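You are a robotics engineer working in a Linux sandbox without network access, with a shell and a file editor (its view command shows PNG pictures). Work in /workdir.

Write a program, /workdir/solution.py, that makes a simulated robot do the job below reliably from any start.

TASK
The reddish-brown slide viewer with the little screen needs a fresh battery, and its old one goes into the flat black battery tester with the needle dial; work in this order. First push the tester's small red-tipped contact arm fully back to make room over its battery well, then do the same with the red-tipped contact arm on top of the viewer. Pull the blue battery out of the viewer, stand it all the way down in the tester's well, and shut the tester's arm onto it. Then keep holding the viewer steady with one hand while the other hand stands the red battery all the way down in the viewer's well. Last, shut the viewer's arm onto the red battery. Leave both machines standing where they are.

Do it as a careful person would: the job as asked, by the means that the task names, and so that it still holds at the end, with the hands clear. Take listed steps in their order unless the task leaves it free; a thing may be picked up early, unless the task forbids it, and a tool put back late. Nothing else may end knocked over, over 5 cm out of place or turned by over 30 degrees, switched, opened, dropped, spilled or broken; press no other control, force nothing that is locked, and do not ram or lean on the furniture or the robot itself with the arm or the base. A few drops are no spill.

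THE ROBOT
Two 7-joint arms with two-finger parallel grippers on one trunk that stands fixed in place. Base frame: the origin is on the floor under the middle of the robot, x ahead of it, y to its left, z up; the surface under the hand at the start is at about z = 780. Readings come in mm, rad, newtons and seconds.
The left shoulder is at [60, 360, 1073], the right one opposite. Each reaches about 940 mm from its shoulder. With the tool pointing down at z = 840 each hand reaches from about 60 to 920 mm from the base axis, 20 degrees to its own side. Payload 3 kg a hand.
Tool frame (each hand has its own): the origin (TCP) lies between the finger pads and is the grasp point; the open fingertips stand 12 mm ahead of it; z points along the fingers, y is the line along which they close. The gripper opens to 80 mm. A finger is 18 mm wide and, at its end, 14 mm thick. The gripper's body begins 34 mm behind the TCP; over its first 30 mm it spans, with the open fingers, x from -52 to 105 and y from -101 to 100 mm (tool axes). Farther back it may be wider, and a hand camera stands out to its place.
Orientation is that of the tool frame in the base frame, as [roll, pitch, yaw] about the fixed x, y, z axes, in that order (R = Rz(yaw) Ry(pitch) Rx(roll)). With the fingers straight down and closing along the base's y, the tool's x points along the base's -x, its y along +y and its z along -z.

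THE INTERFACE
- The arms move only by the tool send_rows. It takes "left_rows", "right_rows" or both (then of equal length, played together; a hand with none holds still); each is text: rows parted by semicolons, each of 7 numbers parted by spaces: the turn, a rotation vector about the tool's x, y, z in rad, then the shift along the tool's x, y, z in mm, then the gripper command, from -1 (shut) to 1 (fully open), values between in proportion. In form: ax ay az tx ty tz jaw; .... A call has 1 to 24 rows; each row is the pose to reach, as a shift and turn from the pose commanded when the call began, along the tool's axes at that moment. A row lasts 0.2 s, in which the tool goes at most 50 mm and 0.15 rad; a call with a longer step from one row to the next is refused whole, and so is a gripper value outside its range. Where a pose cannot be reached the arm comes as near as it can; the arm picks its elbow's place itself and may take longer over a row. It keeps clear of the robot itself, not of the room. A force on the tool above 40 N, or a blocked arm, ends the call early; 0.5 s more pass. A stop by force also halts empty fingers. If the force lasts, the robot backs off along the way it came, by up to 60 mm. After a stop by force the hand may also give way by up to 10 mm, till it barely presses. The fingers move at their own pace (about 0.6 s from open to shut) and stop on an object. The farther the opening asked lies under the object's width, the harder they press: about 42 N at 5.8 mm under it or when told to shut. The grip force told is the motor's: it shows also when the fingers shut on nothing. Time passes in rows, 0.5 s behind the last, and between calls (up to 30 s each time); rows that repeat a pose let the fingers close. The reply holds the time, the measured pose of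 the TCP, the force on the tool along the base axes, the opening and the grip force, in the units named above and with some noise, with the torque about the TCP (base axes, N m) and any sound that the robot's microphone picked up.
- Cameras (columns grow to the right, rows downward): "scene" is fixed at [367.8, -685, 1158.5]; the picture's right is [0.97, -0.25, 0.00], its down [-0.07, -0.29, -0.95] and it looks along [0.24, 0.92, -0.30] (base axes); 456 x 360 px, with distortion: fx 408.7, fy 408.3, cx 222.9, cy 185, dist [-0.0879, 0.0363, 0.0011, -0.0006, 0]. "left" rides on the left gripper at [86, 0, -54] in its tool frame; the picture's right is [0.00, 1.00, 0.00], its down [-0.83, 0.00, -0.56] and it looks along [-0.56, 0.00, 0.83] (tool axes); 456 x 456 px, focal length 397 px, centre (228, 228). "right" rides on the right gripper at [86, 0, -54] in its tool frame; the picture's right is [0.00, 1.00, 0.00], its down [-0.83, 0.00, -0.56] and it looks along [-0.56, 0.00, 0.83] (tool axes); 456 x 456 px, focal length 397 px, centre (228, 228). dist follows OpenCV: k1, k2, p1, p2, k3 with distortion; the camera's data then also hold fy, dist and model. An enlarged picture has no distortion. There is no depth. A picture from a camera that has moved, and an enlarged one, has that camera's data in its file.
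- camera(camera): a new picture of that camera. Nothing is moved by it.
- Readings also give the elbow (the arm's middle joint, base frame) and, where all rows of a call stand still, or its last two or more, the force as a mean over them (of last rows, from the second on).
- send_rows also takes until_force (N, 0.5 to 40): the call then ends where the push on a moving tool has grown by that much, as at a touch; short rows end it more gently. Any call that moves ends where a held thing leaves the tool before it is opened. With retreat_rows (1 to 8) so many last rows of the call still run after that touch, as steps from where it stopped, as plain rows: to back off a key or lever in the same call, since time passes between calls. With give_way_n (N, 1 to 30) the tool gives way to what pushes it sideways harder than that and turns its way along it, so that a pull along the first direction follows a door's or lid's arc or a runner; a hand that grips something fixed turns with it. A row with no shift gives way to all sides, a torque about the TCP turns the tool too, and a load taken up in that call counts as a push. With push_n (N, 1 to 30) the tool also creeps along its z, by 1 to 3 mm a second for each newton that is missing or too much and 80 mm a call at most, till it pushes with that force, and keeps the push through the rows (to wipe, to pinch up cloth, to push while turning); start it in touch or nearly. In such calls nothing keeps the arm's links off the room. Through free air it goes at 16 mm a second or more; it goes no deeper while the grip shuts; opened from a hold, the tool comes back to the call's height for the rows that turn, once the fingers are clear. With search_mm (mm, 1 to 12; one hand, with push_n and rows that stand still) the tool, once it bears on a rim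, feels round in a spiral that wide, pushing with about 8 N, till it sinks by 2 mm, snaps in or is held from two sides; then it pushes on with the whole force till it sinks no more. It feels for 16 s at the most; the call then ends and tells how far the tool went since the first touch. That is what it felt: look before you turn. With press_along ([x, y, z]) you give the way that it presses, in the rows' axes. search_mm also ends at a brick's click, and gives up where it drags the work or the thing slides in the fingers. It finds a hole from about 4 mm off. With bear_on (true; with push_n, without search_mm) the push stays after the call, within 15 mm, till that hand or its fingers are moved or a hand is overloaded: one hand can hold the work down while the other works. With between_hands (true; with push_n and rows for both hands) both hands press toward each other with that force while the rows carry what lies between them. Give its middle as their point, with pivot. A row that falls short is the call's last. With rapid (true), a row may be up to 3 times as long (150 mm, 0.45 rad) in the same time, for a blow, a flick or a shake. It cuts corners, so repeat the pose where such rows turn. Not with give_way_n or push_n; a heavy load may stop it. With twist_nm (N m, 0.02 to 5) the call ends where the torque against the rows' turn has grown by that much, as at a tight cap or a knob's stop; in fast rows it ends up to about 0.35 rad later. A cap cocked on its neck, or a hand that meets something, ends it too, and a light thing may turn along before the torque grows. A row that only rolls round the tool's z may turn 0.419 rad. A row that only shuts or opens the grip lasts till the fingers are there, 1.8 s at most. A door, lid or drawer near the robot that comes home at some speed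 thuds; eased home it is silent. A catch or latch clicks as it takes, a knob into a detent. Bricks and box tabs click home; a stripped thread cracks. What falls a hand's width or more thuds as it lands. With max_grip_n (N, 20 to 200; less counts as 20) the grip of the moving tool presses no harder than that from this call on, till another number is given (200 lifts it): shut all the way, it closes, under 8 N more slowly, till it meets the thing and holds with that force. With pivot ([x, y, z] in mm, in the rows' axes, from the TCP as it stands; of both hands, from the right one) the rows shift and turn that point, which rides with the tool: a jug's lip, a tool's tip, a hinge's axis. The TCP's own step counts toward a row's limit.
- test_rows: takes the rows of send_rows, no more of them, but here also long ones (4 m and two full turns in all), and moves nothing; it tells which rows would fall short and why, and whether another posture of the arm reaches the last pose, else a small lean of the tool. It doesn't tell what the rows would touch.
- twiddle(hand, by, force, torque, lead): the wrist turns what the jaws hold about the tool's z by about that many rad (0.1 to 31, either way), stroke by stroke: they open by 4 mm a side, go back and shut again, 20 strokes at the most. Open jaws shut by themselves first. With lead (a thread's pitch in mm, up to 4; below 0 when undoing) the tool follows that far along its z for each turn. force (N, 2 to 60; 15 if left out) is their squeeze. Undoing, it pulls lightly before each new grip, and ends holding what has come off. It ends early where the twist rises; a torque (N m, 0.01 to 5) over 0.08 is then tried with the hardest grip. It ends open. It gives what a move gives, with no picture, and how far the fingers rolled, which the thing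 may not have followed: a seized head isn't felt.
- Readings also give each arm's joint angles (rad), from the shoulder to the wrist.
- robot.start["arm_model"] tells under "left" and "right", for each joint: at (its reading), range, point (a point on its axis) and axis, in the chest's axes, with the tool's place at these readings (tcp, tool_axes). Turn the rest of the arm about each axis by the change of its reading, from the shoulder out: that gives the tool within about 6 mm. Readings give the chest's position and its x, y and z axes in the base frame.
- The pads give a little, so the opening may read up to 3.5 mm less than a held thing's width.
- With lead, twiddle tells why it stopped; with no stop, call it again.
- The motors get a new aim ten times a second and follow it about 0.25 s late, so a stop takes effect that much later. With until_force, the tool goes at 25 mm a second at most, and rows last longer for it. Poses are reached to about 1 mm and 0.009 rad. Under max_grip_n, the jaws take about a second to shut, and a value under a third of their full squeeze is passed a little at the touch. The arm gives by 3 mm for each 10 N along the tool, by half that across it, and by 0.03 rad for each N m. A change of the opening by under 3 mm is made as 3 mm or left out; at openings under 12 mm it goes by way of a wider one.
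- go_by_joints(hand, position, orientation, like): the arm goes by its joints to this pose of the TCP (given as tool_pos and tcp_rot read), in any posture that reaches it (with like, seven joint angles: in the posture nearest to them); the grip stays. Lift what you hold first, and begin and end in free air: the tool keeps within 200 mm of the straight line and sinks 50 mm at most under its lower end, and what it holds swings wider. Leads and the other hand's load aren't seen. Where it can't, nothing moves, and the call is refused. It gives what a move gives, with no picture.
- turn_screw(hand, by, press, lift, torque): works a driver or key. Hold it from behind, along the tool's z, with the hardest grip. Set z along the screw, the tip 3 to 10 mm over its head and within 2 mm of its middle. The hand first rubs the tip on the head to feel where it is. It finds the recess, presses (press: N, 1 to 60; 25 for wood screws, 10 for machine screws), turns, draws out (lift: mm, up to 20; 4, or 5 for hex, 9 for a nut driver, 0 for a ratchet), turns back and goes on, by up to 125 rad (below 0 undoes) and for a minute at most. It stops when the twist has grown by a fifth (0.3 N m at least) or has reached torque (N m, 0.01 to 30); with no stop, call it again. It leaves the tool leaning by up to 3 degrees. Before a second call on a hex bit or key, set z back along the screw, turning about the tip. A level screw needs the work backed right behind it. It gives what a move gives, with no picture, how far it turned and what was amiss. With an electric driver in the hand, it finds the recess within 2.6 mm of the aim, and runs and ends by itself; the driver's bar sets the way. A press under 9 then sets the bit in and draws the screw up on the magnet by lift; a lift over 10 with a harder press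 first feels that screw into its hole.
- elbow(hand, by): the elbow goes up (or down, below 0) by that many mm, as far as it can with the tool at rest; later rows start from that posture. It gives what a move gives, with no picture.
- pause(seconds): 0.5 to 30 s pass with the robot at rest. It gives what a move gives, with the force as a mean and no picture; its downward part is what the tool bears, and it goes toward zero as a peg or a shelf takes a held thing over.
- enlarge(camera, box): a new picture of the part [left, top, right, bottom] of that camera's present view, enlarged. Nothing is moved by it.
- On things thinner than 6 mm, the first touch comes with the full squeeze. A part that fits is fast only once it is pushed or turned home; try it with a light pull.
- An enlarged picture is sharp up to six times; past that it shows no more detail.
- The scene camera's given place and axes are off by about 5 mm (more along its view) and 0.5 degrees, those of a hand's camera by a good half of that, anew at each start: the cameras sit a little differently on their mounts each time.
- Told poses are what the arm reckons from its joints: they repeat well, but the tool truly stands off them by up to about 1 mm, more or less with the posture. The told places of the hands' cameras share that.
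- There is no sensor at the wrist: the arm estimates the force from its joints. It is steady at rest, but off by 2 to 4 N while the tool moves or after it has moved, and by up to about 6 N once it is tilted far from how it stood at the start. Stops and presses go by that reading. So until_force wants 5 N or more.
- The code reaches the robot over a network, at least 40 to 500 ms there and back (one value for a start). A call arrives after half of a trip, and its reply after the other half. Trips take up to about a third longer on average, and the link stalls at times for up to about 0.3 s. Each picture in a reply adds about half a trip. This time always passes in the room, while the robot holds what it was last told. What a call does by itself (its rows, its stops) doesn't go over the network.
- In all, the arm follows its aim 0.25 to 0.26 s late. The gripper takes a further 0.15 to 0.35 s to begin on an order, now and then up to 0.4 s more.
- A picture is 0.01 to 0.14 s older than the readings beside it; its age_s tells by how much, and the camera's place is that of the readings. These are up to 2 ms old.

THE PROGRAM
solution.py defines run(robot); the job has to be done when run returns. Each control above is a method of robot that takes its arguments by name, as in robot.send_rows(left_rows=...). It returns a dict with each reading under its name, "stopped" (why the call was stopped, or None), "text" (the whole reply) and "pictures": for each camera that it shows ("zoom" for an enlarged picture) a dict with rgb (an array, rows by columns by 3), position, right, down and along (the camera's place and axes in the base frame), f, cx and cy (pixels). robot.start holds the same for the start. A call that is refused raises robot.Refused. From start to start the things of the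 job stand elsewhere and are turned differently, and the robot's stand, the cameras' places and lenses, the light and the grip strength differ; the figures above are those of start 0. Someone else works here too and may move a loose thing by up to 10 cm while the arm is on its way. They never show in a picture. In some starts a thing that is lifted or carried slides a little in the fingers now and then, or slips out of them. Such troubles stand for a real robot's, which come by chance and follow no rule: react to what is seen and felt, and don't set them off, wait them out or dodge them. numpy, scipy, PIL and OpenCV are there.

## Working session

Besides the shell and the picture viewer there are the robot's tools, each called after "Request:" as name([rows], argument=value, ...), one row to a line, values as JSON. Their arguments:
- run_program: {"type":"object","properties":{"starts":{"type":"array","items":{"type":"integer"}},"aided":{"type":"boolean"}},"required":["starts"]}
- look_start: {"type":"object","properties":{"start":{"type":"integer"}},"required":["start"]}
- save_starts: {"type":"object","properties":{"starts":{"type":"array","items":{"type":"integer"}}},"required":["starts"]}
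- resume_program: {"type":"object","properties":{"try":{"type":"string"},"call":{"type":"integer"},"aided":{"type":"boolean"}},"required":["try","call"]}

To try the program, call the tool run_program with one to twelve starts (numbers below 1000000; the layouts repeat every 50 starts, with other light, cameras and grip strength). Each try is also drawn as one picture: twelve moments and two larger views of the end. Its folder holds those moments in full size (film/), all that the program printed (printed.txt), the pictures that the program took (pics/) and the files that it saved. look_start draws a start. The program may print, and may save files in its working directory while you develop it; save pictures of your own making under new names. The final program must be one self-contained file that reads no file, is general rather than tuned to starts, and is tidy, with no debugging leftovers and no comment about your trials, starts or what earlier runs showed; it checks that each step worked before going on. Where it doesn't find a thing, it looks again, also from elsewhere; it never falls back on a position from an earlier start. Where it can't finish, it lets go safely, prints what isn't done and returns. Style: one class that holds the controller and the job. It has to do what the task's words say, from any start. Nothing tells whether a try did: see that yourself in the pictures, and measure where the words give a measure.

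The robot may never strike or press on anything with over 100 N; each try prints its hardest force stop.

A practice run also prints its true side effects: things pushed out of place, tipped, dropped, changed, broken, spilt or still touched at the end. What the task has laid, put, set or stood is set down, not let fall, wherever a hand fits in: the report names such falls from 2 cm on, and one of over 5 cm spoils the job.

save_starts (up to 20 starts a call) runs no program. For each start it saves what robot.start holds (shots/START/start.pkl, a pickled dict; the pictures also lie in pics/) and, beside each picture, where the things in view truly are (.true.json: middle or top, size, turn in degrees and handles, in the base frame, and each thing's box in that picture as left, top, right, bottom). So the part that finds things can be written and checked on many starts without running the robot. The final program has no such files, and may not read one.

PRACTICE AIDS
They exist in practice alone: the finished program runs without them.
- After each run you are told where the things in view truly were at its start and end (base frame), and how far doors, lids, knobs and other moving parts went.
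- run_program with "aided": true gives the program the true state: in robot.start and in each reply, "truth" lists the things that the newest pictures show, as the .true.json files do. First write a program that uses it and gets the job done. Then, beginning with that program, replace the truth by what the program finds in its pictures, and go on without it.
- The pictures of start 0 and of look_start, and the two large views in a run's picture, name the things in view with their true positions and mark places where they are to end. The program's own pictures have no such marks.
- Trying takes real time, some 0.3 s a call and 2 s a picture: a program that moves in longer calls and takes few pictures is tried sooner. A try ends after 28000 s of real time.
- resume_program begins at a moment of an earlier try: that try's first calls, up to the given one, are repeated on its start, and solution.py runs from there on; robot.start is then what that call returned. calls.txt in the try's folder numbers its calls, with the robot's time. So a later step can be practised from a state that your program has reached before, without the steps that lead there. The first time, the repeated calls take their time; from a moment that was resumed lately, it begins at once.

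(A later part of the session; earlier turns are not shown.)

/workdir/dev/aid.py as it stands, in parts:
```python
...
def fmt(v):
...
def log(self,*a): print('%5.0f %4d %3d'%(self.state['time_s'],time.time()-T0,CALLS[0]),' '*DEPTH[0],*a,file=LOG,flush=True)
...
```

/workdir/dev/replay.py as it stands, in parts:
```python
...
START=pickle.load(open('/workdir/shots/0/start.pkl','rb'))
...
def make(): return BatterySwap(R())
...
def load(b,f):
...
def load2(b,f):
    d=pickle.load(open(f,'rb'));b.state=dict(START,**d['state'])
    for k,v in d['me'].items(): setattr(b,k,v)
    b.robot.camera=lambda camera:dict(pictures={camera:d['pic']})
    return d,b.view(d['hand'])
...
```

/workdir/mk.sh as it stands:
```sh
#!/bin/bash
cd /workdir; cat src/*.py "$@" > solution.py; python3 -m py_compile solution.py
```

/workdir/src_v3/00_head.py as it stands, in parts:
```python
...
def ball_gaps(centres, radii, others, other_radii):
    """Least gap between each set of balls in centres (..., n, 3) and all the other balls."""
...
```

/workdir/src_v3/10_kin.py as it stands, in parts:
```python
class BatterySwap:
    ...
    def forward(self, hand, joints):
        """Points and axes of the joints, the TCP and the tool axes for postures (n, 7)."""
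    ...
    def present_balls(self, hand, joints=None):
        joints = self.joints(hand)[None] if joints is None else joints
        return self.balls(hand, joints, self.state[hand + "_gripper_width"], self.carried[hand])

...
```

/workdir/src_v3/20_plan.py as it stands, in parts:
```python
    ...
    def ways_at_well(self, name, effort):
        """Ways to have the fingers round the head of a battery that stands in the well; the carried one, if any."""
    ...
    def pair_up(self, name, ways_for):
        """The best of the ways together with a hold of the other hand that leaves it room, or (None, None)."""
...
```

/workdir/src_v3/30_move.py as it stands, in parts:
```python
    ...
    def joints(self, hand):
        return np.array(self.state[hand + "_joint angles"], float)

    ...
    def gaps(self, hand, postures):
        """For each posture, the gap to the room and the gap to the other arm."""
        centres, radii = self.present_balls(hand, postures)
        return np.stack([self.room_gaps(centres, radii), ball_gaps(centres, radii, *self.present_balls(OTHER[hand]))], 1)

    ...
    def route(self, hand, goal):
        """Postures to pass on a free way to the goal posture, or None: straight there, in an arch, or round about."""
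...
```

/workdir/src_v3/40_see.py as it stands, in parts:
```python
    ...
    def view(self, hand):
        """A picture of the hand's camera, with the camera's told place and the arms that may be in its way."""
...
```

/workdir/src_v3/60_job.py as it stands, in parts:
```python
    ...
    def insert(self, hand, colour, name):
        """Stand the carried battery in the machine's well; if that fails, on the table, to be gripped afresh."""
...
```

```bash
cd /workdir && grep -n "insert" -A28 runs/014_start78/log.txt | cut -c1-190 | sed -n 1,140p
```

```text
46:  124  231  64  > insert right blue tester
47-  126  234  65   SHORT rise [1.100 0.700 9.2] F [-0.1, -1.2, 2.3]
48-  134  249  68   > lower right blue tester
49-  134  250  69    = sight_machine #19 tester fit(161 0.86 [584.5 89.0 779.9 -1.560]) ERR -1.5 1.0 -0.1 yaw 0.6
50-  134  251  69    = sight_load #19 blue -> fit(58 0.90 [587.4 91.5 904.2 3.077 0.001]) ERR 0.4 0.5 -0.8 tilt 0.0 TRUE 0
51-  137  258  71    = sight_load #20 blue -> fit(26 0.66 [584.4 89.2 851.5 3.077 -0.001]) ERR 1.4 1.2 -0.5 tilt -0.1 TRUE 0
52-  140  263  72    STOP lower stopped in row 7 (right hand): the force on the tool changed by as much as was asked; the commanded pose now l short [-0.425 0.058 -28.0] F [-1.6, 1.3, 1.0]
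53-  142  267  74    = sight_machine #21 tester fit(160 0.86 [584.4 88.9 779.7 -1.559]) ERR -1.6 0.9 -0.3 yaw 0.7
54-  142  268  74    = sight_load #21 blue -> fit(57 0.89 [583.9 89.1 905.2 3.077 -0.041]) ERR 0.9 1.1 0.2 tilt -2.4 TRUE 2
55-  146  275  76    = sight_load #22 blue -> fit(26 0.62 [586.0 88.9 850.3 3.077 -0.041]) ERR 1.0 0.9 -0.7 tilt -2.4 TRUE 2
56-  150  282  77    STOP lower stopped in row 13 (right hand): the force on the tool changed by as much as was asked; the commanded pose now  short [0.111 -0.171 -4.726] F [-1.2, 0.9, 0.5]
57-  153  286  79    = release right 38.00 925.23 -> None 
58-  153  286  79   < lower right blue tester -> True 
59-  153  287  80   = sight_machine #23 tester fit(161 0.77 [584.4 88.8 780.0 -1.561]) ERR -1.6 0.8 0.0 yaw 0.5
60-  153  287  80   = sight_in_well #23 blue tester -> fit(25 0.65 [584.8 88.4 819.9 0.000 0.000]) ERR 0.8 0.4 -0.1 tilt 0.0 TRUE 0
61:  153  287  80  < insert right blue tester -> True 
62-  153  287  80  > swing tester False
63-  153  288  80   = pair_up tester _ -> (way(right c4 lean0.28), way(left c7 lean0.66)) 
64-  153  288  80   > hold way(left c7 lean0.66)
65-  164  303  85    STOP hold stopped in row 7 (left hand): the force on the tool changed by as much as was asked; the commanded pose now li short [-0.224 0.135 -4.558] F [2.4, -0.6, 2.6]
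66-  166  306  86   < hold way(left c7 lean0.66) -> True 
67-  170  316  89   = sight_machine #25 tester fit(81 0.91 [585.3 89.2 780.2 -1.561]) ERR -0.7 1.2 0.2 yaw 0.6
68-  177  329  91   SHORT swing [-0.530 0.426 -5.924] F [-1.4, -0.9, 10.3]
69-  178  334  92   SHORT swing [0.911 -0.479 5.599] F [-0.5, 1.5, -1.6]
70-  178  334  93   = sight_machine #26 tester fit(107 0.90 [586.0 89.7 779.7 -1.552]) ERR -0.0 1.7 -0.3 yaw 1.1
71-  178  334  93   = sight_arm #26 tester -> fit(36 0.50 [606.3 90.0 844.7 0.036] tell 3.1) deg 2.1 TRUE 1.2
72-  178  334  93  > pick red viewer
73-  180  338  94   SHORT rise [1.500 1.100 6.300] F [1.6, -1.4, 1.4]
74-  180  341  94   = pair_up viewer _ -> (way(left c13 lean0.60 g[0.600 0.000]), way(right c6 lean0.66)) 
75-  191  356  99   = sight_loose #27 red [546.3 5.959 804.9 0.000 0.000] -> fit(58 0.80 [546.9 5.344 805.0 0.000 0.000]) ERR -0.1 -2.7 0.0 tilt 0.0 TRUE 0
76-  194  361 101   = sight_loose #28 red [546.9 5.344 805.0 0.000 0.000] -> fit(68 0.73 [547.3 4.980 804.5 0.000 0.000]) ERR 0.3 -3.0 -0.5 tilt 0.0 TRUE 0
77-  197  364 103   = sight_loose #29 red [547.3 4.980 804.5 0.000 0.000] -> fit(66 0.72 [546.8 5.720 803.5 0.000 0.000]) ERR -0.2 -2.3 -1.5 tilt 0.0 TRUE 0
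78-  201  372 105   = grasp left [546.8 5.720 803.5 0.000 0.000] 910.40 -> None w 24.3
79:  201  372 105  > insert left red viewer
80-  201  373 105   = pair_up viewer _ -> (way(left c16 lean0.60 g[0.600 0.000]), way(right c6 lean0.60)) 
81-  201  377 105   > hold way(right c6 lean0.60)
82-  210  392 109    STOP hold stopped in row 7 (right hand): the force on the tool changed by as much as was asked; the commanded pose now l short [-0.087 0.061 -6.319] F [-1.0, 0.8, 2.0]
83-  212  396 110   < hold way(right c6 lean0.60) -> True 
84-  216  406 112   SHORT rise [1.100 -0.700 7.2] F [-0.4, 0.4, 0.0]
85-  216  408 112   = pair_up viewer _ -> (way(left c17 lean0.60 g[0.600 0.000]), way(right c5 lean0.59)) 
86-  221  419 113   > hold way(right c5 lean0.59)
87-  229  434 117    STOP hold stopped in row 7 (right hand): the force on the tool changed by as much as was asked; the commanded pose now l short [-0.234 -0.178 -6.225] F [0.7, 1.1, 1.4]
88-  230  438 118   < hold way(right c5 lean0.59) -> True 
89-  232  443 119   SHORT rise [0.700 0.100 7.7] F [-0.2, 1.2, -1.4]
90-  232  444 119   = pair_up viewer _ -> (way(left c17 lean0.60 g[0.600 0.000]), way(right c5 lean0.65)) 
91-  238  456 120   > hold way(right c5 lean0.65)
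92-  245  470 124    STOP hold stopped in row 7 (right hand): the force on the tool changed by as much as was asked; the commanded pose now l short [0.118 0.112 -6.403] F [-0.9, 1.4, 0.8]
93-  246  475 125   < hold way(right c5 lean0.65) -> True 
94-  248  479 126   SHORT rise [0.600 -0.400 7.7] F [0.0, 1.6, -1.1]
95-  248  481 126   = pair_up viewer _ -> (way(left c16 lean0.60 g[0.600 0.000]), way(right c7 lean0.60)) 
96-  254  492 127   > hold way(right c7 lean0.60)
97-  261  507 131    STOP hold stopped in row 7 (right hand): the force on the tool changed by as much as was asked; the commanded pose now l short [-0.398 -0.130 -6.219] F [0.1, 0.6, 2.2]
98-  263  511 132   < hold way(right c7 lean0.60) -> True 
99-  265  515 133   SHORT rise [0.900 0.400 7.4] F [-0.1, 1.5, 0.6]
100-  265  515 133   > set_down left red
101-  267  520 135    = sight_load #34 red -> fit(57 0.82 [450.6 -49.5 890.5 2.450 -0.056]) ERR 0.6 -3.5 -0.5 tilt -3.2 TRUE 0
102-  273  531 136    STOP set_down stopped in row 23 (left hand): the force on the tool changed by as much as was asked; the commanded pose now l short [-0.075 0.535 -4.091] F [3.5, -0.5, 2
103-  276  538 138    = release left 46.30 911.38 -> None 
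104:  276  538 138  < insert left red viewer -> False 
105-  276  538 138  > pick red viewer
106-  276  541 138   = pair_up viewer _ -> (way(left c12 lean0.60 g[0.600 0.000]), way(right c5 lean0.69)) 
107-  282  549 141   = sight_loose #35 red [451.0 -49.4 805.0 -0.672 0.000] -> fit(58 0.86 [451.0 -48.9 805.2 -0.672 0.000]) ERR 0.0 -2.9 0.2 tilt 0.0 TRUE 0
108-  285  553 143   = sight_loose #36 red [451.0 -48.9 805.2 -0.672 0.000] -> fit(68 0.81 [450.8 -48.6 804.0 -0.672 0.000]) ERR -0.2 -2.6 -1.0 tilt 0.0 TRUE 0
109-  288  557 145   = sight_loose #37 red [450.8 -48.6 804.0 -0.672 0.000] -> fit(66 0.75 [450.5 -48.7 803.7 -0.672 0.000]) ERR -0.5 -2.7 -1.3 tilt 0.0 TRUE 0
110-  291  563 147   = grasp left [450.5 -48.7 803.7 -0.672 0.000] 910.50 -> None w 24.3
111:  291  563 147  > insert left red viewer
112-  291  565 147   = pair_up viewer _ -> (way(left c17 lean0.60 g[0.597 0.000]), way(right c5 lean0.61)) 
113-  297  575 148   > hold way(right c5 lean0.61)
114-  301  584 152    STOP hold stopped in row 7 (right hand): the force on the tool changed by as much as was asked; the commanded pose now l short [-0.476 0.423 -6.112] F [1.7, 0.6, 1.6]
115-  303  588 153   < hold way(right c5 lean0.61) -> True 
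116-  303  588 153   > lower left red viewer
117-  303  589 154    = sight_machine #39 viewer fit(104 0.73 [586.4 -357.4 778.6 2.755]) ERR -0.6 -2.4 -1.4 yaw -0.1
118-  303  589 154    = sight_load #39 red -> fit(52 0.71 [584.6 -355.2 934.7 -1.559 -0.003]) ERR -0.4 -1.2 -2.3 tilt -0.2 TRUE 0
119-  307  601 156    = sight_load #40 red -> fit(54 0.65 [585.8 -357.1 884.6 -1.557 -0.002]) ERR -0.2 -1.1 -2.4 tilt -0.1 TRUE 0
120-  311  612 157    STOP lower stopped in row 14 (left hand): the force on the tool changed by as much as was asked; the commanded pose now l short [0.411 0.067 -3.669] F [2.1, -1.0, 3.3]
121-  315  622 159    = release left 38.00 955.68 -> None 
122-  315  622 159   < lower left red viewer -> True 
123-  315  623 160   = sight_machine #41 viewer fit(104 0.69 [586.6 -357.1 779.0 2.759]) ERR -0.4 -2.1 -1.0 yaw 0.1
124-  315  623 160   = sight_in_well #41 red viewer -> fit(38 0.73 [585.6 -356.7 849.5 0.000 0.000]) ERR -0.4 0.3 -0.5 tilt 0.0 TRUE 0
125:  315  623 160  < insert left red viewer -> True 
126-  315  623 160  > swing viewer False
127-  315  623 160   = pair_up viewer _ -> (way(right c4 lean0.60), way(left c8 lean0.86)) 
128-  318  627 161   SHORT rise [1.700 -1.400 8.5] F [-1.0, 0.0, -1.0]
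129-  318  627 161   > hold way(left c8 lean0.86)
130-  325  637 166    STOP hold stopped in row 7 (left hand): the force on the tool changed by as much as was asked; the commanded pose now li short [-0.467 1.296 -5.134] F [1.0, 1.4, 3.4]
131-  327  640 167   < hold way(left c8 lean0.86) -> True 
132-  333  653 170   = sight_machine #43 viewer fit(61 0.98 [585.7 -353.5 779.9 2.755]) ERR -1.3 1.5 -0.1 yaw -0.2
133-  339  667 172   STOP swing stopped in row 8 (right hand): the force on the tool changed by as much as was asked; the commanded pose now l short [0.895 0.884 -6.929] F [-0.3, -1.4, 6.1]
134-  340  672 174   = sight_machine #44 viewer fit(19 0.95 [585.9 -353.4 780.0 2.753]) ERR -1.1 1.6 -0.0 yaw -0.3
135-  340  672 174   = sight_arm #44 viewer -> fit(31 0.87 [578.1 -372.3 874.9 0.096] tell 0.8) deg 5.5 TRUE 1.5
136-  343  675 175   SHORT rise [1.100 -0.600 11.8] F [1.6, 1.0, 2.8]
137-  347  680 177   = face viewer 0.50 -> left 
138-  347  681 178   = sight_machine #45 viewer fit(73 0.86 [585.6 -355.5 779.9 2.759]) ERR -1.4 -0.5 -0.1 yaw 0.1
139-  347  681 178   = sight_arm #45 viewer -> fit(36 0.68 [578.0 -374.4 874.9 0.010] tell 3.6) deg 0.6 TRUE 1.7
140-  347  681 178  > stand_clear red
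```

```bash
cd /workdir && sed -n 100,125p runs/014_start78/calls.txt | cut -c1-330; grep -il refus runs/014*/calls.txt runs/014*/printed.txt; grep -i refus runs/014*/calls.txt | cut -c1-400 | head
```

```text
100 194.5 s send_rows
101 194.7 s camera
102 196.9 s send_rows
103 197.1 s camera
104 199.2 s send_rows
105 201.3 s send_rows
106 207.1 s go_by_joints
107 207.2 s camera
108 208.2 s send_rows
109 210.4 s send_rows
110 211.8 s send_rows
111 214.0 s go_by_joints
112 215.9 s send_rows
113 221.3 s go_by_joints
114 225.3 s go_by_joints
115 225.6 s camera
116 226.5 s send_rows
117 228.7 s send_rows
118 230.3 s send_rows
119 232.2 s send_rows
120 237.8 s go_by_joints
121 241.4 s go_by_joints
122 241.7 s camera
123 242.8 s send_rows
124 245.0 s send_rows
125 246.4 s send_rows
```

```bash
cd /workdir && tail -60 runs/018_start85/solution.py | cut -c1-260; wc runs/018_start85/solution.py
```

```text
import numpy as np
from scipy.spatial.transform import Rotation as R
def run(robot):
    S=[robot.start];np.set_printoptions(precision=2,suppress=True)
    def tool(): return np.array(S[0]['right_tool_pos']),R.from_euler('xyz',S[0]['right_tcp_rot']).as_matrix()
    aim=[tool()[0]];T=tool()[1];rng=np.random.default_rng(0)
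    def go(p,step,linger=0):
        n=int(np.ceil(np.linalg.norm(p-aim[0])/step)) or 1;d=(p-aim[0])@T
        S[0]=robot.send_rows(right_rows=';'.join('0 0 0 %.3f %.3f %.3f -1'%tuple(d*min(k/n,1)) for k in range(1,n+1+linger)));aim[0]=p
    def err(p):
        q,t=tool();return np.r_[(q-p)[:3],((t@T.T)@[0,0,-45])[:2]]
    base=aim[0]+[0,0,45];go(base+[0,0,55],15)
    for i in range(6):
        go(base+[0,0,55]+np.r_[rng.normal(size=2)*(25 if i%2 else 2),0],25);go(base+[0,0,48],5);e0=err(base+[0,0,48])
        go(base+[0,0,6],5);e1=err(base+[0,0,6]);c=np.r_[-(e1[:2]+e1[3:]),0]*(i>1)
        go(base+c+[0,0,4],3);go(base+c,2);e2=err(base);go(base+c-[0,0,4],2);print(e0,e1,'->',e2,'foot',e2[:2]+e2[3:],err(base-[0,0,4]))
  16   50 1049 runs/018_start85/solution.py
```

```bash
cd /workdir && cat >> dev/aid.py <<'EOF'
_hop=B_.hop
def _h2(self,hand,goal,pose=None):
    real=self.robot
    if getattr(real,'proxy',0): return _hop(self,hand,goal,pose)
    class P:
        proxy=1;Refused=real.Refused
        def go_by_joints(s,**k):
            try: return real.go_by_joints(**k)
            except real.Refused as e:
                log(self,'REFUSED',hand,str(e)[:300],'from',fmt(self.joints(hand)),'to',fmt(np.array(k['like'])),'gaps',fmt(self.gaps(hand,np.linspace(self.joints(hand),k['like'],30)).min(0)));raise
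    self.robot=P()
    try: return _hop(self,hand,goal,pose)
    finally: self.robot=real
B_.hop=_h2
_route=B_.route
def _r2(self,hand,goal):
    r=_route(self,hand,goal)
    if r is None: log(self,'NOROUTE',hand,fmt(self.gaps(hand,np.array([self.joints(hand),goal]))))
    return r
B_.route=_r2
EOF
cat > dev/mkresume.py <<'EOF'
# usage: mkresume.py view.pkl 'python code using b' > overlay
import sys,pickle,base64
d=pickle.load(open(sys.argv[1],'rb'));S=pickle.load(open('/workdir/shots/0/start.pkl','rb'))
me={k:v for k,v in d['me'].items()}
blob=base64.b64encode(pickle.dumps(dict(arm_model=S['arm_model'],me=me))).decode()
print(open('/workdir/dev/aid.py').read())
print(f'''
import base64
def run(robot):
    D=pickle.loads(base64.b64decode("{blob}"))
    class W:
        start=dict(robot.start,arm_model=D['arm_model'])
        def __getattr__(s,k): return getattr(robot,k)
    b=BatterySwap(W())
    for k,v in D['me'].items(): setattr(b,k,v)
    for h in HANDS: b.jaw[h]=-1 if b.carried[h] else b.state[h+'_gripper_width']/40-1
'''+''.join('    '+l+'\n' for l in sys.argv[2].split('\n')))
EOF
python3 dev/mkresume.py runs/014_start78/30_right_hold.pkl "b.insert('left','red','viewer')" > /tmp/ov.py && ./mk.sh /tmp/ov.py && python3 - <<'EOF'
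import pickle
S=pickle.load(open('/workdir/shots/0/start.pkl','rb'))
import glob
for f in sorted(glob.glob('/workdir/shots/*/start.pkl'))[:4]:
    T=pickle.load(open(f,'rb'));print(f,T['arm_model']['left']['tcp'],T['chest position'],T['chest axes'][0])
EOF
```

```text
/workdir/shots/0/start.pkl [492.7, 190.2, -4.7] [-0.2, 0.1, 1073.1] [1.0, 0.0004, 0.0]
/workdir/shots/1/start.pkl [569.4, 143.9, -1.7] [0.0, 0.0, 1073.0] [1.0, 0.0004, 0.0]
/workdir/shots/10/start.pkl [542.0, 189.6, 9.6] [-0.0, 0.0, 1073.1] [1.0, 0.0004, 0.0]
/workdir/shots/11/start.pkl [566.5, 160.6, 40.9] [-0.0, -0.2, 1072.9] [1.0, 0.0, 0.0]
```

Request:
resume_program(try="014_start78", call=105, aided=true)

```text
start 78: the program ran to its end; ended at 229 s after 16 calls; force stops 0; side effects: viewer is still touched; picture: runs/019_start78/film.png
truly, at the start (base frame, mm): tester contact arm middle [577.0, 90.0, 846.0], turned to -0.0 degrees (shut 0.0, open 100.0); viewer contact arm middle [587.0, -346.0, 877.0], turned to 1.8 degrees (shut 0.0, open 100.0); battery middle [584.0, -353.0, 850.0], turned -23.0 degrees; tester well top [585.0, 90.0, 795.0], turned -90.0 degrees; slide viewer middle [628.0, -353.0, 827.0], turned 157.0 degrees; battery middle [547.0, 8.0, 805.0], turned 149.0 degrees; viewer battery well top [584.0, -353.0, 825.0], turned 157.0 degrees; viewer switch middle [613.0, -290.0, 816.0], turned to 0.0 degrees (shut 0.0, open 60.0); test key middle [560.0, 152.0, 824.0], slid to -0.0 (shut 0.0, open 4.0); battery tester middle [580.0, 130.0, 812.0], turned -90.0 degrees; old statement middle [722.0, 110.0, 780.0], turned -92.0 degrees; rechargeable battery middle [800.0, -390.0, 805.0], turned -71.0 degrees; rechargeable battery middle [800.0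, -435.0, 805.0], turned -180.0 degrees; battery middle [800.0, -480.0, 805.0], turned -157.0 degrees; book plate middle [722.0, 285.0, 780.0], turned -88.0 degrees
truly, at the end (base frame, mm): tester contact arm middle [578.0, 88.0, 847.0], turned to 1.3 degrees (shut 0.0, open 100.0); viewer contact arm middle [575.0, -378.0, 903.0], turned to 100.0 degrees (shut 0.0, open 100.0); battery middle [585.0, 88.0, 820.0], turned 88.0 degrees; tester well top [586.0, 88.0, 795.0], turned -90.0 degrees; slide viewer middle [630.0, -354.0, 827.0], turned 157.0 degrees; battery middle [586.0, -354.0, 850.0], turned -75.0 degrees; viewer battery well top [585.0, -354.0, 825.0], turned 157.0 degrees; rechargeable battery middle [800.0, -390.0, 805.0], turned -71.0 degrees; rechargeable battery middle [800.0, -435.0, 805.0], turned -180.0 degrees; battery middle [800.0, -480.0, 805.0], turned -157.0 degrees; staple strip middle [865.0, -350.0, 783.0], turned -76.0 degrees; staple strip middle [865.0, -315.0, 783.0], turned -83.0 degrees; coin saucer middle [770.0, -610.0, 789.0], turned 90.0 degrees; staple strip middle [865.0, -280.0, 783.0], turned -90.0 degrees; coin middle [909.0, -502.0, 781.0], turned -109.0 degrees; coin middle [909.0, -535.0, 781.0], turned -64.0 degrees
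truly, parts that move: tester contact arm turns from 0 (shut) to 100 (open) degrees: -0 at the start, -0 to 100 on the way, 1.3 at the end; viewer contact arm turns from 0 (shut) to 100 (open) degrees: 1.8 at the start, 1.5 to 100 on the way, 100 at the end; viewer switch turns from 0 (shut) to 60 (open) degrees: 0 at the start, 0 to 0 on the way, 0 at the end; test key slides from 0 (shut) to 4 (open) mm: -0 at the start, -0 to -0 on the way, -0 at the end
```

```bash
cd /workdir && cut -c1-400 runs/019_start78/log.txt
```

```text
  201  308   0  > insert left red viewer
  201  308   0   = pair_up viewer _ -> (way(left c16 lean0.60 g[0.600 0.000]), way(right c5 lean0.56)) 
  201  310   0   > hold way(right c5 lean0.56)
  209  323   4    STOP hold stopped in row 7 (right hand): the force on the tool changed by as much as was asked; the commanded pose now l short [0.034 0.324 -6.250] F [-1.8, 1.0, 0.6]
  210  326   5   < hold way(right c5 lean0.56) -> True 
  217  344   7   > lower left red viewer
  217  345   8    = sight_machine #2 viewer fit(104 0.85 [584.6 -355.5 779.0 2.742]) ERR -0.4 -1.5 -1.0 yaw 0.1
  217  346   8    = sight_load #2 red -> fit(56 0.71 [585.5 -355.2 935.5 -1.549 -0.000]) ERR -0.5 -1.2 -0.5 tilt -0.0 TRUE 0
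  221  356  10    = sight_load #3 red -> fit(57 0.75 [585.0 -355.2 885.3 -1.549 -0.000]) ERR 0.0 -2.2 -0.7 tilt -0.0 TRUE 0
  225  366  11    SHORT lower [-0.511 0.072 -4.472] F [-1.5, 1.0, 7.5]
  229  376  13     SHORT rise [0.500 -0.900 4.676] F [3.3, -1.0, 1.2]
  229  376  13    = release left 38.00 956.08 -> None 
  229  376  13   < lower left red viewer -> True 
  229  377  14   = sight_machine #4 viewer fit(104 0.75 [584.5 -355.2 779.2 2.741]) ERR -0.5 -1.2 -0.8 yaw 0.1
  229  377  14   = sight_in_well #4 red viewer -> fit(38 0.68 [585.3 -355.3 849.6 0.000 0.000]) ERR -0.7 -1.3 -0.4 tilt 0.0 TRUE 0
  229  377  14  < insert left red viewer -> True 
```

```bash
cd /workdir && grep -c NOROUTE runs/019_start78/solution.py; cat runs/019_start78/calls.txt | tail -20; tail -32 runs/019_start78/solution.py | cut -c1-200
```

```text
1
100 194.5 s send_rows
101 194.7 s camera
102 196.9 s send_rows
103 197.1 s camera
104 199.2 s send_rows
105 201.3 s send_rows
106 205.8 s go_by_joints
107 205.9 s camera
108 206.9 s send_rows
109 209.0 s send_rows
110 210.5 s send_rows
111 212.3 s go_by_joints
112 217.4 s go_by_joints
113 217.6 s camera
114 221.0 s send_rows
115 221.2 s camera
116 225.1 s send_rows
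117 226.8 s send_rows
118 228.9 s send_rows
119 229.1 s camera
def _h2(self,hand,goal,pose=None):
    real=self.robot
    if getattr(real,'proxy',0): return _hop(self,hand,goal,pose)
    class P:
        proxy=1;Refused=real.Refused
        def go_by_joints(s,**k):
            try: return real.go_by_joints(**k)
            except real.Refused as e:
                log(self,'REFUSED',hand,str(e)[:300],'from',fmt(self.joints(hand)),'to',fmt(np.array(k['like'])),'gaps',fmt(self.gaps(hand,np.linspace(self.joints(hand),k['like'],30)).min(0)));raise
    self.robot=P()
    try: return _hop(self,hand,goal,pose)
    finally: self.robot=real
B_.hop=_h2
_route=B_.route
def _r2(self,hand,goal):
    r=_route(self,hand,goal)
    if r is None: log(self,'NOROUTE',hand,fmt(self.gaps(hand,np.array([self.joints(hand),goal]))))
    return r
B_.route=_r2


import base64
def run(robot):
    D=pickle.loads(base64.b64decode("gASVigkAAAAAAAB9lCiMCWFybV9tb2RlbJR9lCiMBGxlZnSUfZQojAJhdJRdlChHP88CDEm6XjVHv887ZFocrAhHP8AVoHs1KoRHQALFHrhR64VHP6HfuTibUgBHP/Cc4HX2/SJHP9YvBacI7eVljAVyYW5nZZRdlCh
    class W:
        start=dict(robot.start,arm_model=D['arm_model'])
        def __getattr__(s,k): return getattr(robot,k)
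    b=BatterySwap(W())
    for k,v in D['me'].items(): setattr(b,k,v)
    for h in HANDS: b.jaw[h]=-1 if b.carried[h] else b.state[h+'_gripper_width']/40-1
    b.insert('left','red','viewer')
```

```bash
cd /workdir && ./mk.sh && export OMP_NUM_THREADS=1 && cat > /tmp/t1.py <<'EOF'
import sys;sys.path.insert(0,'/workdir/dev')
from replay import *
b=make();d,v=load2(b,'/workdir/runs/019_start78/01_right_hold.pkl')
d0=pickle.load(open('/workdir/runs/014_start78/29_left_pick.pkl','rb'))
for k in b.state:
    if k.startswith('right'): b.state[k]=d0['state'][k]
print(b.carried,b.joints('left'),b.joints('right'),b.rest)
way,hold=b.pair_up('viewer',lambda e:b.ways_at_well('viewer',e))
print(way['joints'],way['cost'])
gap=ball_gaps(way["balls"], way["radii"], *b.present_balls('right')).min();print(gap)
print(b.gaps('left', np.linspace(b.joints('left'), way["joints"], 10)))
print(b.route('left',way['joints']))
EOF
python3 /tmp/t1.py
```

```text
{'left': (array([21.51045663,  0.        , 41.47779731]), array([-0.56464251, -0.        , -0.82533559])), 'right': None} [ 0.555  0.752  0.143  1.339 -0.157  1.656 -3.21 ] [-0.309 -0.677 -0.019  2.676 -0.014  1.141 -0.321] {'left': array([-3.30098641e-01, -6.74402801e-01,  1.45462538e-04,  2.67362906e+00,
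        9.46754689e-05,  1.14233243e+00, -3.30478586e-01]), 'right': array([-3.31629741e-01, -6.75304370e-01, -1.35717742e-04,  2.67404244e+00,
       -9.71083814e-05,  1.14285636e+00, -3.31383847e-01])}
[ 0.75394909  1.12023227  0.28263333  0.79956296  0.18844068  0.78360782
 -0.8334291 ] 16.28384746503596
82.84172058105469
[[ 64.85431231 233.54760742]
 [ 72.81463521 213.53198242]
 [ 69.15835703 194.15673828]
 [ 69.11433371 175.50390625]
 [ 72.28803785 157.65164185]
 [ 48.86361348 140.67393494]
 [ 29.48960376 124.64038086]
 [ 23.03455351 109.61650085]
 [ 36.01213614  95.66400146]
 [ 12.55166928  82.84172058]]
[array([ 0.75748864,  1.08294486,  0.2773601 ,  0.76502807,  0.18207043,
        0.85047292, -0.80660144]), array([ 0.75394909,  1.12023227,  0.28263333,  0.79956296,  0.18844068,
        0.78360782, -0.8334291 ])]
```

```bash
cd /workdir && sed -i "s/if getattr(real,'proxy',0): return/if type(real).__name__=='P': return/" dev/aid.py && python3 dev/mkresume.py runs/014_start78/30_right_hold.pkl "way,hold=b.pair_up('viewer',lambda e:b.ways_at_well('viewer',e))
print(b.take_up(way))" > /tmp/ov.py && ./mk.sh /tmp/ov.py
```

```text
(no output)
```

Request:
resume_program(try="014_start78", call=105, aided=true)

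```text
start 78: the program ran to its end; ended at 202 s after 2 calls; force stops 0; side effects: battery red is still touched; picture: runs/020_start78/film.png
truly, at the start (base frame, mm): tester contact arm middle [577.0, 90.0, 846.0], turned to -0.0 degrees (shut 0.0, open 100.0); viewer contact arm middle [587.0, -346.0, 877.0], turned to 1.8 degrees (shut 0.0, open 100.0); battery middle [584.0, -353.0, 850.0], turned -23.0 degrees; tester well top [585.0, 90.0, 795.0], turned -90.0 degrees; slide viewer middle [628.0, -353.0, 827.0], turned 157.0 degrees; battery middle [547.0, 8.0, 805.0], turned 149.0 degrees; viewer battery well top [584.0, -353.0, 825.0], turned 157.0 degrees; viewer switch middle [613.0, -290.0, 816.0], turned to 0.0 degrees (shut 0.0, open 60.0); test key middle [560.0, 152.0, 824.0], slid to -0.0 (shut 0.0, open 4.0); battery tester middle [580.0, 130.0, 812.0], turned -90.0 degrees; old statement middle [722.0, 110.0, 780.0], turned -92.0 degrees; rechargeable battery middle [800.0, -390.0, 805.0], turned -71.0 degrees; rechargeable battery middle [800.0, -435.0, 805.0], turned -180.0 degrees; battery middle [800.0, -480.0, 805.0], turned -157.0 degrees; book plate middle [722.0, 285.0, 780.0], turned -88.0 degrees
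truly, at the end (base frame, mm): viewer contact arm middle [574.0, -378.0, 903.0], turned to 100.0 degrees (shut 0.0, open 100.0); battery middle [585.0, 88.0, 820.0], turned 88.0 degrees; tester well top [586.0, 88.0, 795.0], turned -90.0 degrees; slide viewer middle [629.0, -354.0, 827.0], turned 157.0 degrees; battery middle [545.0, 7.0, 890.0], turned 148.0 degrees; viewer battery well top [585.0, -354.0, 825.0], turned 157.0 degrees; test key middle [561.0, 150.0, 824.0], slid to -0.0 (shut 0.0, open 4.0); battery tester middle [581.0, 128.0, 812.0], turned -90.0 degrees; old statement middle [722.0, 110.0, 780.0], turned -92.0 degrees; seed envelope middle [850.0, 110.0, 780.0], turned -89.0 degrees; sorting table middle drawer middle [611.0, -250.0, 683.0], slid to 0.0 (shut 0.0, open 288.0); book plate middle [722.0, 285.0, 780.0], turned -88.0 degrees; rubber stamp middle [875.0, -170.0, 819.0], turned -90.0 degrees; record card middle [850.0, 285.0, 780.0], turned -90.0 degrees; staple strip middle [865.0, -280.0, 783.0], turned -90.0 degrees
truly, parts that move: tester contact arm turns from 0 (shut) to 100 (open) degrees: -0 at the start, -0 to -0 on the way, -0 at the end; viewer contact arm turns from 0 (shut) to 100 (open) degrees: 1.8 at the start, 1.8 to 100 on the way, 100 at the end; viewer switch turns from 0 (shut) to 60 (open) degrees: 0 at the start, 0 to 0 on the way, 0 at the end; test key slides from 0 (shut) to 4 (open) mm: -0 at the start, -0 to -0 on the way, -0 at the end; sorting table middle drawer slides from 0 (shut) to 288 (open) mm: 0 at the start, 0 to 0 on the way, 0 at the end
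False
```

```bash
cd /workdir && cut -c1-600 runs/020_start78/log.txt; cat runs/020_start78/printed.txt
```

```text
  201    4   0  = pair_up viewer _ -> (way(left c16 lean0.60 g[0.600 0.000]), way(right c5 lean0.56)) 
  201    5   0  REFUSED left it found no way there; nothing moved from [0.555 0.754 0.143 1.339 -0.155 1.656 -3.211] to [0.756 1.080 0.278 0.771 0.183 0.848 -0.807] gaps [37.9 86.0]
  201    5   0  REFUSED left it found no way there; nothing moved from [0.555 0.754 0.143 1.339 -0.155 1.656 -3.211] to [0.756 1.080 0.278 0.771 0.183 0.848 -0.807] gaps [37.9 86.0]
False
```

```bash
cd /workdir && ./mk.sh && export OMP_NUM_THREADS=1 && cat > /tmp/t1.py <<'EOF'
import sys;sys.path.insert(0,'/workdir/dev')
from replay import *
np.set_printoptions(precision=2,suppress=True,linewidth=200)
b=make()
a=np.array([0.555,0.754,0.143,1.339,-0.155,1.656,-3.211]);c=np.array([0.756,1.080,0.278,0.771,0.183,0.848,-0.807])
P,A,T,R=b.forward('left',np.linspace(a,c,11))
print(np.c_[T,np.linalg.norm(T-np.linspace(T[0],T[-1],11),axis=1),P[:,3],R[:,:,2]])
print(np.array(START['arm_model']['left']['range']).T)
EOF
python3 /tmp/t1.py; grep -n "insert left blue" -A14 runs/014_start87/log.txt | cut -c1-170 | head -60
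```

```text
[[ 549.83    2.11  909.61    0.    287.94  204.85 1247.55   -0.4     0.4    -0.82]
 [ 557.82  -38.59  906.63   13.75  288.72  196.42 1238.58   -0.35    0.32   -0.88]
 [ 564.5   -79.18  906.52   24.62  289.01  188.07 1229.46   -0.3     0.23   -0.93]
 [ 569.95 -119.17  909.28   32.54  288.81  179.83 1220.19   -0.26    0.13   -0.96]
 [ 574.26 -158.12  914.81   37.42  288.12  171.7  1210.79   -0.22    0.03   -0.98]
 [ 577.56 -195.57  923.     39.19  286.94  163.73 1201.25   -0.18   -0.08   -0.98]
 [ 579.99 -231.08  933.66   37.8   285.3   155.93 1191.61   -0.14   -0.18   -0.97]
 [ 581.73 -264.26  946.57   33.21  283.19  148.32 1181.85   -0.1    -0.28   -0.95]
 [ 582.96 -294.76  961.45   25.39  280.62  140.93 1172.01   -0.06   -0.38   -0.92]
 [ 583.86 -322.26  977.98   14.33  277.61  133.78 1162.08   -0.02   -0.48   -0.88]
 [ 584.6  -346.5   995.81    0.    274.17  126.89 1152.08    0.01   -0.56   -0.83]]
[[-2.86 -1.73 -2.86  0.1  -2.86 -0.58 -3.65]
 [ 2.86  1.73  2.86  3.04  2.86  3.12  2.08]]
46:  115  220  61  > insert left blue tester
47-  117  224  62   SHORT rise [2.500 -0.400 9.1] F [0.3, -1.1, 1.8]
48-  120  236  63   > set_down left blue
49-  124  241  65    = sight_load #19 blue -> fit(59 0.52 [552.8 -19.8 888.0 0.497 0.002]) ERR 0.8 0.2 -2.0 tilt 0.1 TRUE 1
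50-  130  252  66    STOP set_down stopped in row 22 (left hand): the force on the tool changed by as much as was asked; the commanded pose now l short [-0.502 0.004 -3.0
51-  133  256  68    = release left 46.30 910.60 -> None 
52:  133  256  68  < insert left blue tester -> False 
53-  133  256  68  > pick blue tester
54-  133  257  68   = pair_up tester _ -> (way(right c7 lean0.30 g[0.300 0.000]), way(left c7 lean0.70)) 
55-  140  268  72   = sight_loose #20 blue [553.1 -19.6 805.0 -1.075 0.000] -> fit(68 0.65 [552.0 -19.9 804.9 -1.075 0.000]) ERR -0.0 0.1 -0.1 tilt 0.0 TRUE 0
56-  144  272  74   = sight_loose #21 blue [552.0 -19.9 804.9 -1.075 0.000] -> fit(68 0.65 [552.1 -20.0 804.8 -1.075 0.000]) ERR 0.1 -0.0 -0.2 tilt 0.0 TRUE 0
57-  146  276  76   = sight_loose #22 blue [552.1 -20.0 804.8 -1.075 0.000] -> fit(68 0.64 [551.8 -20.6 804.5 -1.075 0.000]) ERR -0.2 -0.6 -0.5 tilt 0.0 TRUE 0
58-  150  282  78   = grasp right [551.8 -20.6 804.5 -1.075 0.000] 910.50 -> None w 24.5
59-  150  282  78  > insert right blue tester
60-  152  287  79   > lower right blue tester
61-  152  287  80    = sight_machine #23 tester fit(155 0.86 [585.7 188.9 779.8 -1.560]) ERR 0.7 -0.1 -0.2 yaw 0.6
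62-  152  288  80    = sight_load #23 blue -> fit(56 0.59 [583.8 190.9 904.4 0.054 0.003]) ERR -0.2 -0.1 -0.6 tilt 0.2 TRUE 1
63-  156  296  82    = sight_load #24 blue -> fit(58 0.61 [591.6 189.2 846.9 0.046 0.100]) ERR 5.6 0.2 -4.1 tilt 5.7 TRUE 1
64-  158  302  84    = sight_machine #25 tester fit(151 0.86 [586.0 188.9 779.6 -1.560]) ERR 1.0 -0.1 -0.4 yaw 0.6
65-  158  302  84    = sight_load #25 blue -> fit(58 0.60 [591.7 188.8 900.4 0.045 0.102]) ERR 5.7 0.8 -4.6 tilt 5.8 TRUE 1
66-  158  302  84   < lower right blue tester -> False 
```

```bash
cd /workdir && python3 dev/mkresume.py runs/014_start78/30_right_hold.pkl "a=b.joints('left');c=np.array([0.756,1.080,0.278,0.771,0.183,0.848,-0.807])
for k in (1,.9,.75,.5,.25):
    ok=b.hop('left',a+(c-a)*k);print(k,ok,b.joints('left'))
    if ok: break
for k in (1,.9,.75):
    ok=b.hop('left',a+(c-a)*k);print(k,ok,b.joints('left'))
    if ok: break
for k in (1,):
    ok=b.hop('left',a+(c-a)*k);print(k,ok,b.joints('left'))
" > /tmp/ov.py && ./mk.sh /tmp/ov.py
```

```text
(no output)
```

Request:
resume_program(try="014_start78", call=105, aided=true)

```text
start 78: the program ran to its end; ended at 208 s after 4 calls; force stops 0; side effects: battery red is still touched; picture: runs/021_start78/film.png
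truly, at the start (base frame, mm): tester contact arm middle [577.0, 90.0, 846.0], turned to -0.0 degrees (shut 0.0, open 100.0); viewer contact arm middle [587.0, -346.0, 877.0], turned to 1.8 degrees (shut 0.0, open 100.0); battery middle [584.0, -353.0, 850.0], turned -23.0 degrees; tester well top [585.0, 90.0, 795.0], turned -90.0 degrees; slide viewer middle [628.0, -353.0, 827.0], turned 157.0 degrees; battery middle [547.0, 8.0, 805.0], turned 149.0 degrees; viewer battery well top [584.0, -353.0, 825.0], turned 157.0 degrees; viewer switch middle [613.0, -290.0, 816.0], turned to 0.0 degrees (shut 0.0, open 60.0); test key middle [560.0, 152.0, 824.0], slid to -0.0 (shut 0.0, open 4.0); battery tester middle [580.0, 130.0, 812.0], turned -90.0 degrees; old statement middle [722.0, 110.0, 780.0], turned -92.0 degrees; rechargeable battery middle [800.0, -390.0, 805.0], turned -71.0 degrees; rechargeable battery middle [800.0, -435.0, 805.0], turned -180.0 degrees; battery middle [800.0, -480.0, 805.0], turned -157.0 degrees; book plate middle [722.0, 285.0, 780.0], turned -88.0 degrees
truly, at the end (base frame, mm): tester contact arm middle [578.0, 88.0, 847.0], turned to 1.3 degrees (shut 0.0, open 100.0); viewer contact arm middle [574.0, -378.0, 903.0], turned to 100.0 degrees (shut 0.0, open 100.0); battery middle [585.0, 88.0, 820.0], turned 88.0 degrees; tester well top [586.0, 88.0, 795.0], turned -90.0 degrees; slide viewer middle [629.0, -354.0, 827.0], turned 157.0 degrees; battery middle [585.0, -354.0, 976.0], turned -75.0 degrees; viewer battery well top [585.0, -354.0, 825.0], turned 157.0 degrees; rechargeable battery middle [800.0, -390.0, 805.0], turned -71.0 degrees; rechargeable battery middle [800.0, -435.0, 805.0], turned -180.0 degrees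; battery middle [800.0, -480.0, 805.0], turned -157.0 degrees; sorting table middle drawer middle [611.0, -250.0, 683.0], slid to 0.0 (shut 0.0, open 288.0); staple strip middle [865.0, -350.0, 783.0], turned -76.0 degrees; staple strip middle [865.0, -315.0, 783.0], turned -83.0 degrees; staple strip middle [865.0, -280.0, 783.0], turned -90.0 degrees; coin saucer middle [770.0, -610.0, 789.0], turned 90.0 degrees; rubber stamp middle [875.0, -170.0, 819.0], turned -90.0 degrees
truly, parts that move: tester contact arm turns from 0 (shut) to 100 (open) degrees: -0 at the start, -0 to 1.3 on the way, 1.3 at the end; viewer contact arm turns from 0 (shut) to 100 (open) degrees: 1.8 at the start, 1.8 to 100 on the way, 100 at the end; viewer switch turns from 0 (shut) to 60 (open) degrees: 0 at the start, 0 to 0 on the way, 0 at the end; test key slides from 0 (shut) to 4 (open) mm: -0 at the start, -0 to -0 on the way, -0 at the end; sorting table middle drawer slides from 0 (shut) to 288 (open) mm: 0 at the start, 0 to 0 on the way, 0 at the end
1 False [ 0.555  0.754  0.143  1.339 -0.155  1.656 -3.211]
0.9 True [ 0.747  1.047  0.239  0.82   0.175  0.935 -1.056]
1 True [ 0.777  1.08   0.234  0.761  0.23   0.86  -0.822]
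1 True [ 0.777  1.08   0.234  0.761  0.23   0.86  -0.824]
```

```bash
cd /workdir && cut -c1-600 runs/021_start78/log.txt; cat runs/021_start78/printed.txt
```

```text
  201    4   0  REFUSED left it found no way there; nothing moved from [0.555 0.754 0.143 1.339 -0.155 1.656 -3.211] to [0.756 1.080 0.278 0.771 0.183 0.848 -0.807] gaps [37.6 86.0]
1 False [ 0.555  0.754  0.143  1.339 -0.155  1.656 -3.211]
0.9 True [ 0.747  1.047  0.239  0.82   0.175  0.935 -1.056]
1 True [ 0.777  1.08   0.234  0.761  0.23   0.86  -0.822]
1 True [ 0.777  1.08   0.234  0.761  0.23   0.86  -0.824]
```

```bash
cd /workdir && grep -h "seek_machine" runs/013*/log.txt runs/014*/log.txt | sed -E 's/.*#[0-9]+ (viewer|tester) -> fit\(([0-9]+) ([0-9.]+).*\)(.*)/\1 \2 \3 \4/' | sort -k1,1 -k3,3n | awk '{printf "%s %s %s %s %s| ", substr($1,1,1),$2,$3,$5,$9} END{print ""}'; ls dev/t_start* t_start* 2>/dev/null; cat dev/t_start2.py 2>/dev/null | head -40
```

```text
t 144 0.12 199.4 -7.8| t 109 0.15 175.9 -40.7| t 144 0.19 -238.9 -101.8| t 143 0.21 189.7 -9.6| t 36 0.28 7.0 -172.2| t 49 0.32 16.7 -178.6| t 140 0.43 -12.7 0.3| t 29 0.61 -240.2 -118.4| t 19 0.63 234.7 -100.2| t 146 0.93 -0.7 0.2| t 155 0.95 -0.9 0.7| t 158 0.95 -2.7 0.6| t 159 0.95 0.4 0.3| t 160 0.95 -3.6 0.4| t 142 0.96 -3.3 0.6| t 161 0.96 -0.7 0.2| t 128 0.97 -0.5 -0.2| t 146 0.97 2.4 0.9| t 168 0.98 0.2 0.3| t 138 0.99 -1.8 0.4| t 144 0.99 -2.9 0.5| t 154 0.99 0.8 0.5| t 155 0.99 2.8 0.3| t 121 1.00 -3.1 0.2| t 168 1.00 0.9 0.2| v 59 0.26 -86.9 -74.5| v 80 0.28 136.4 166.6| v 80 0.28 253.3 90.3| v 75 0.30 -82.7 -136.3| v 85 0.30  | v 57 0.33  | v 40 0.34 -258.4 -172.5| v 65 0.34 -47.1 -67.5| v 64 0.35 -237.4 21.7| v 54 0.37 240.1 -52.6| v 56 0.39 -97.4 -62.5| v 65 0.40  | v 62 0.41 -289.4 175.3| v 55 0.42  | v 62 0.43 -198.5 -49.3|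 v 61 0.48  | v 70 0.51 91.3 -179.8| v 61 0.63  | v 35 0.66 -276.8 158.6| v 95 0.86 2.0 0.3| v 82 0.87 4.0 -0.3| v 52 0.90 0.9 0.4| v 71 0.91 2.9 -0.3| v 80 0.92 1.6 -0.1| v 44 0.93  | v 58 0.93  | v 63 0.93 -1.3 0.4| v 74 0.93  | v 52 0.94 -0.2 -0.3| v 57 0.94 2.7 -0.3| v 84 0.94  | v 53 0.95 4.3 0.0| v 70 0.95  | v 78 0.95 2.5 0.4| v 60 0.96 1.8 -0.4| v 85 0.96 -0.3 -0.3| v 52 1.00 3.0 0.5| v 58 1.00 -0.9 -0.2| 
dev/t_start.py
dev/t_start2.py
from replay import *
import json
for s in range(int(sys.argv[1]),40,2):
    st=pickle.load(open(f'/workdir/shots/{s}/start.pkl','rb'));r=R();r.start=st;b=BatterySwap(r)
    r.camera=lambda camera:dict(pictures={camera:st['pictures'][camera]})
    T=[t for f in glob.glob(f'/workdir/shots/{s}/pics/*.true.json') for t in (lambda j:j['things'] if isinstance(j,dict) else j)(json.load(open(f)))]
    out=[];V=[b.view(h) for h in HANDS]
    for name in('viewer','tester'):
        p=truth_pose(T,name)
        for v in V:
            continue;fit=0;ok='pose' in fit and p is not None and np.hypot(*(fit['pose']-p)[:2])<10 and abs(wrap(fit['pose'][3]-p[3]))<.1
            out.append('%s%s %3.0f %.2f'%(name[0],'+' if ok else '-',fit['shown'],fit['share']))
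        if p is not None: b.machine[name]=p
    B=[t for t in T if t['name']=='battery' and t['centre'][0]<740 and t['centre'][2]<810]
    for v in V:
        fit=b.seek_cell(v,'red');ok=B and 'pose' in fit and np.linalg.norm(fit['pose'][:3]-B[0]['centre'])<10
        out.append('r%s %3.0f %.2f viv %.2f'%('+' if ok else '-',fit['shown'],fit['share'],b.vividness(v,'red',fit['pose']) if 'pose' in fit else 0)+(str(fit['pose'].round()) if not ok and fit['share']>.45 else ''))
    print('%2d'%s,' | '.join(out),flush=True)
```

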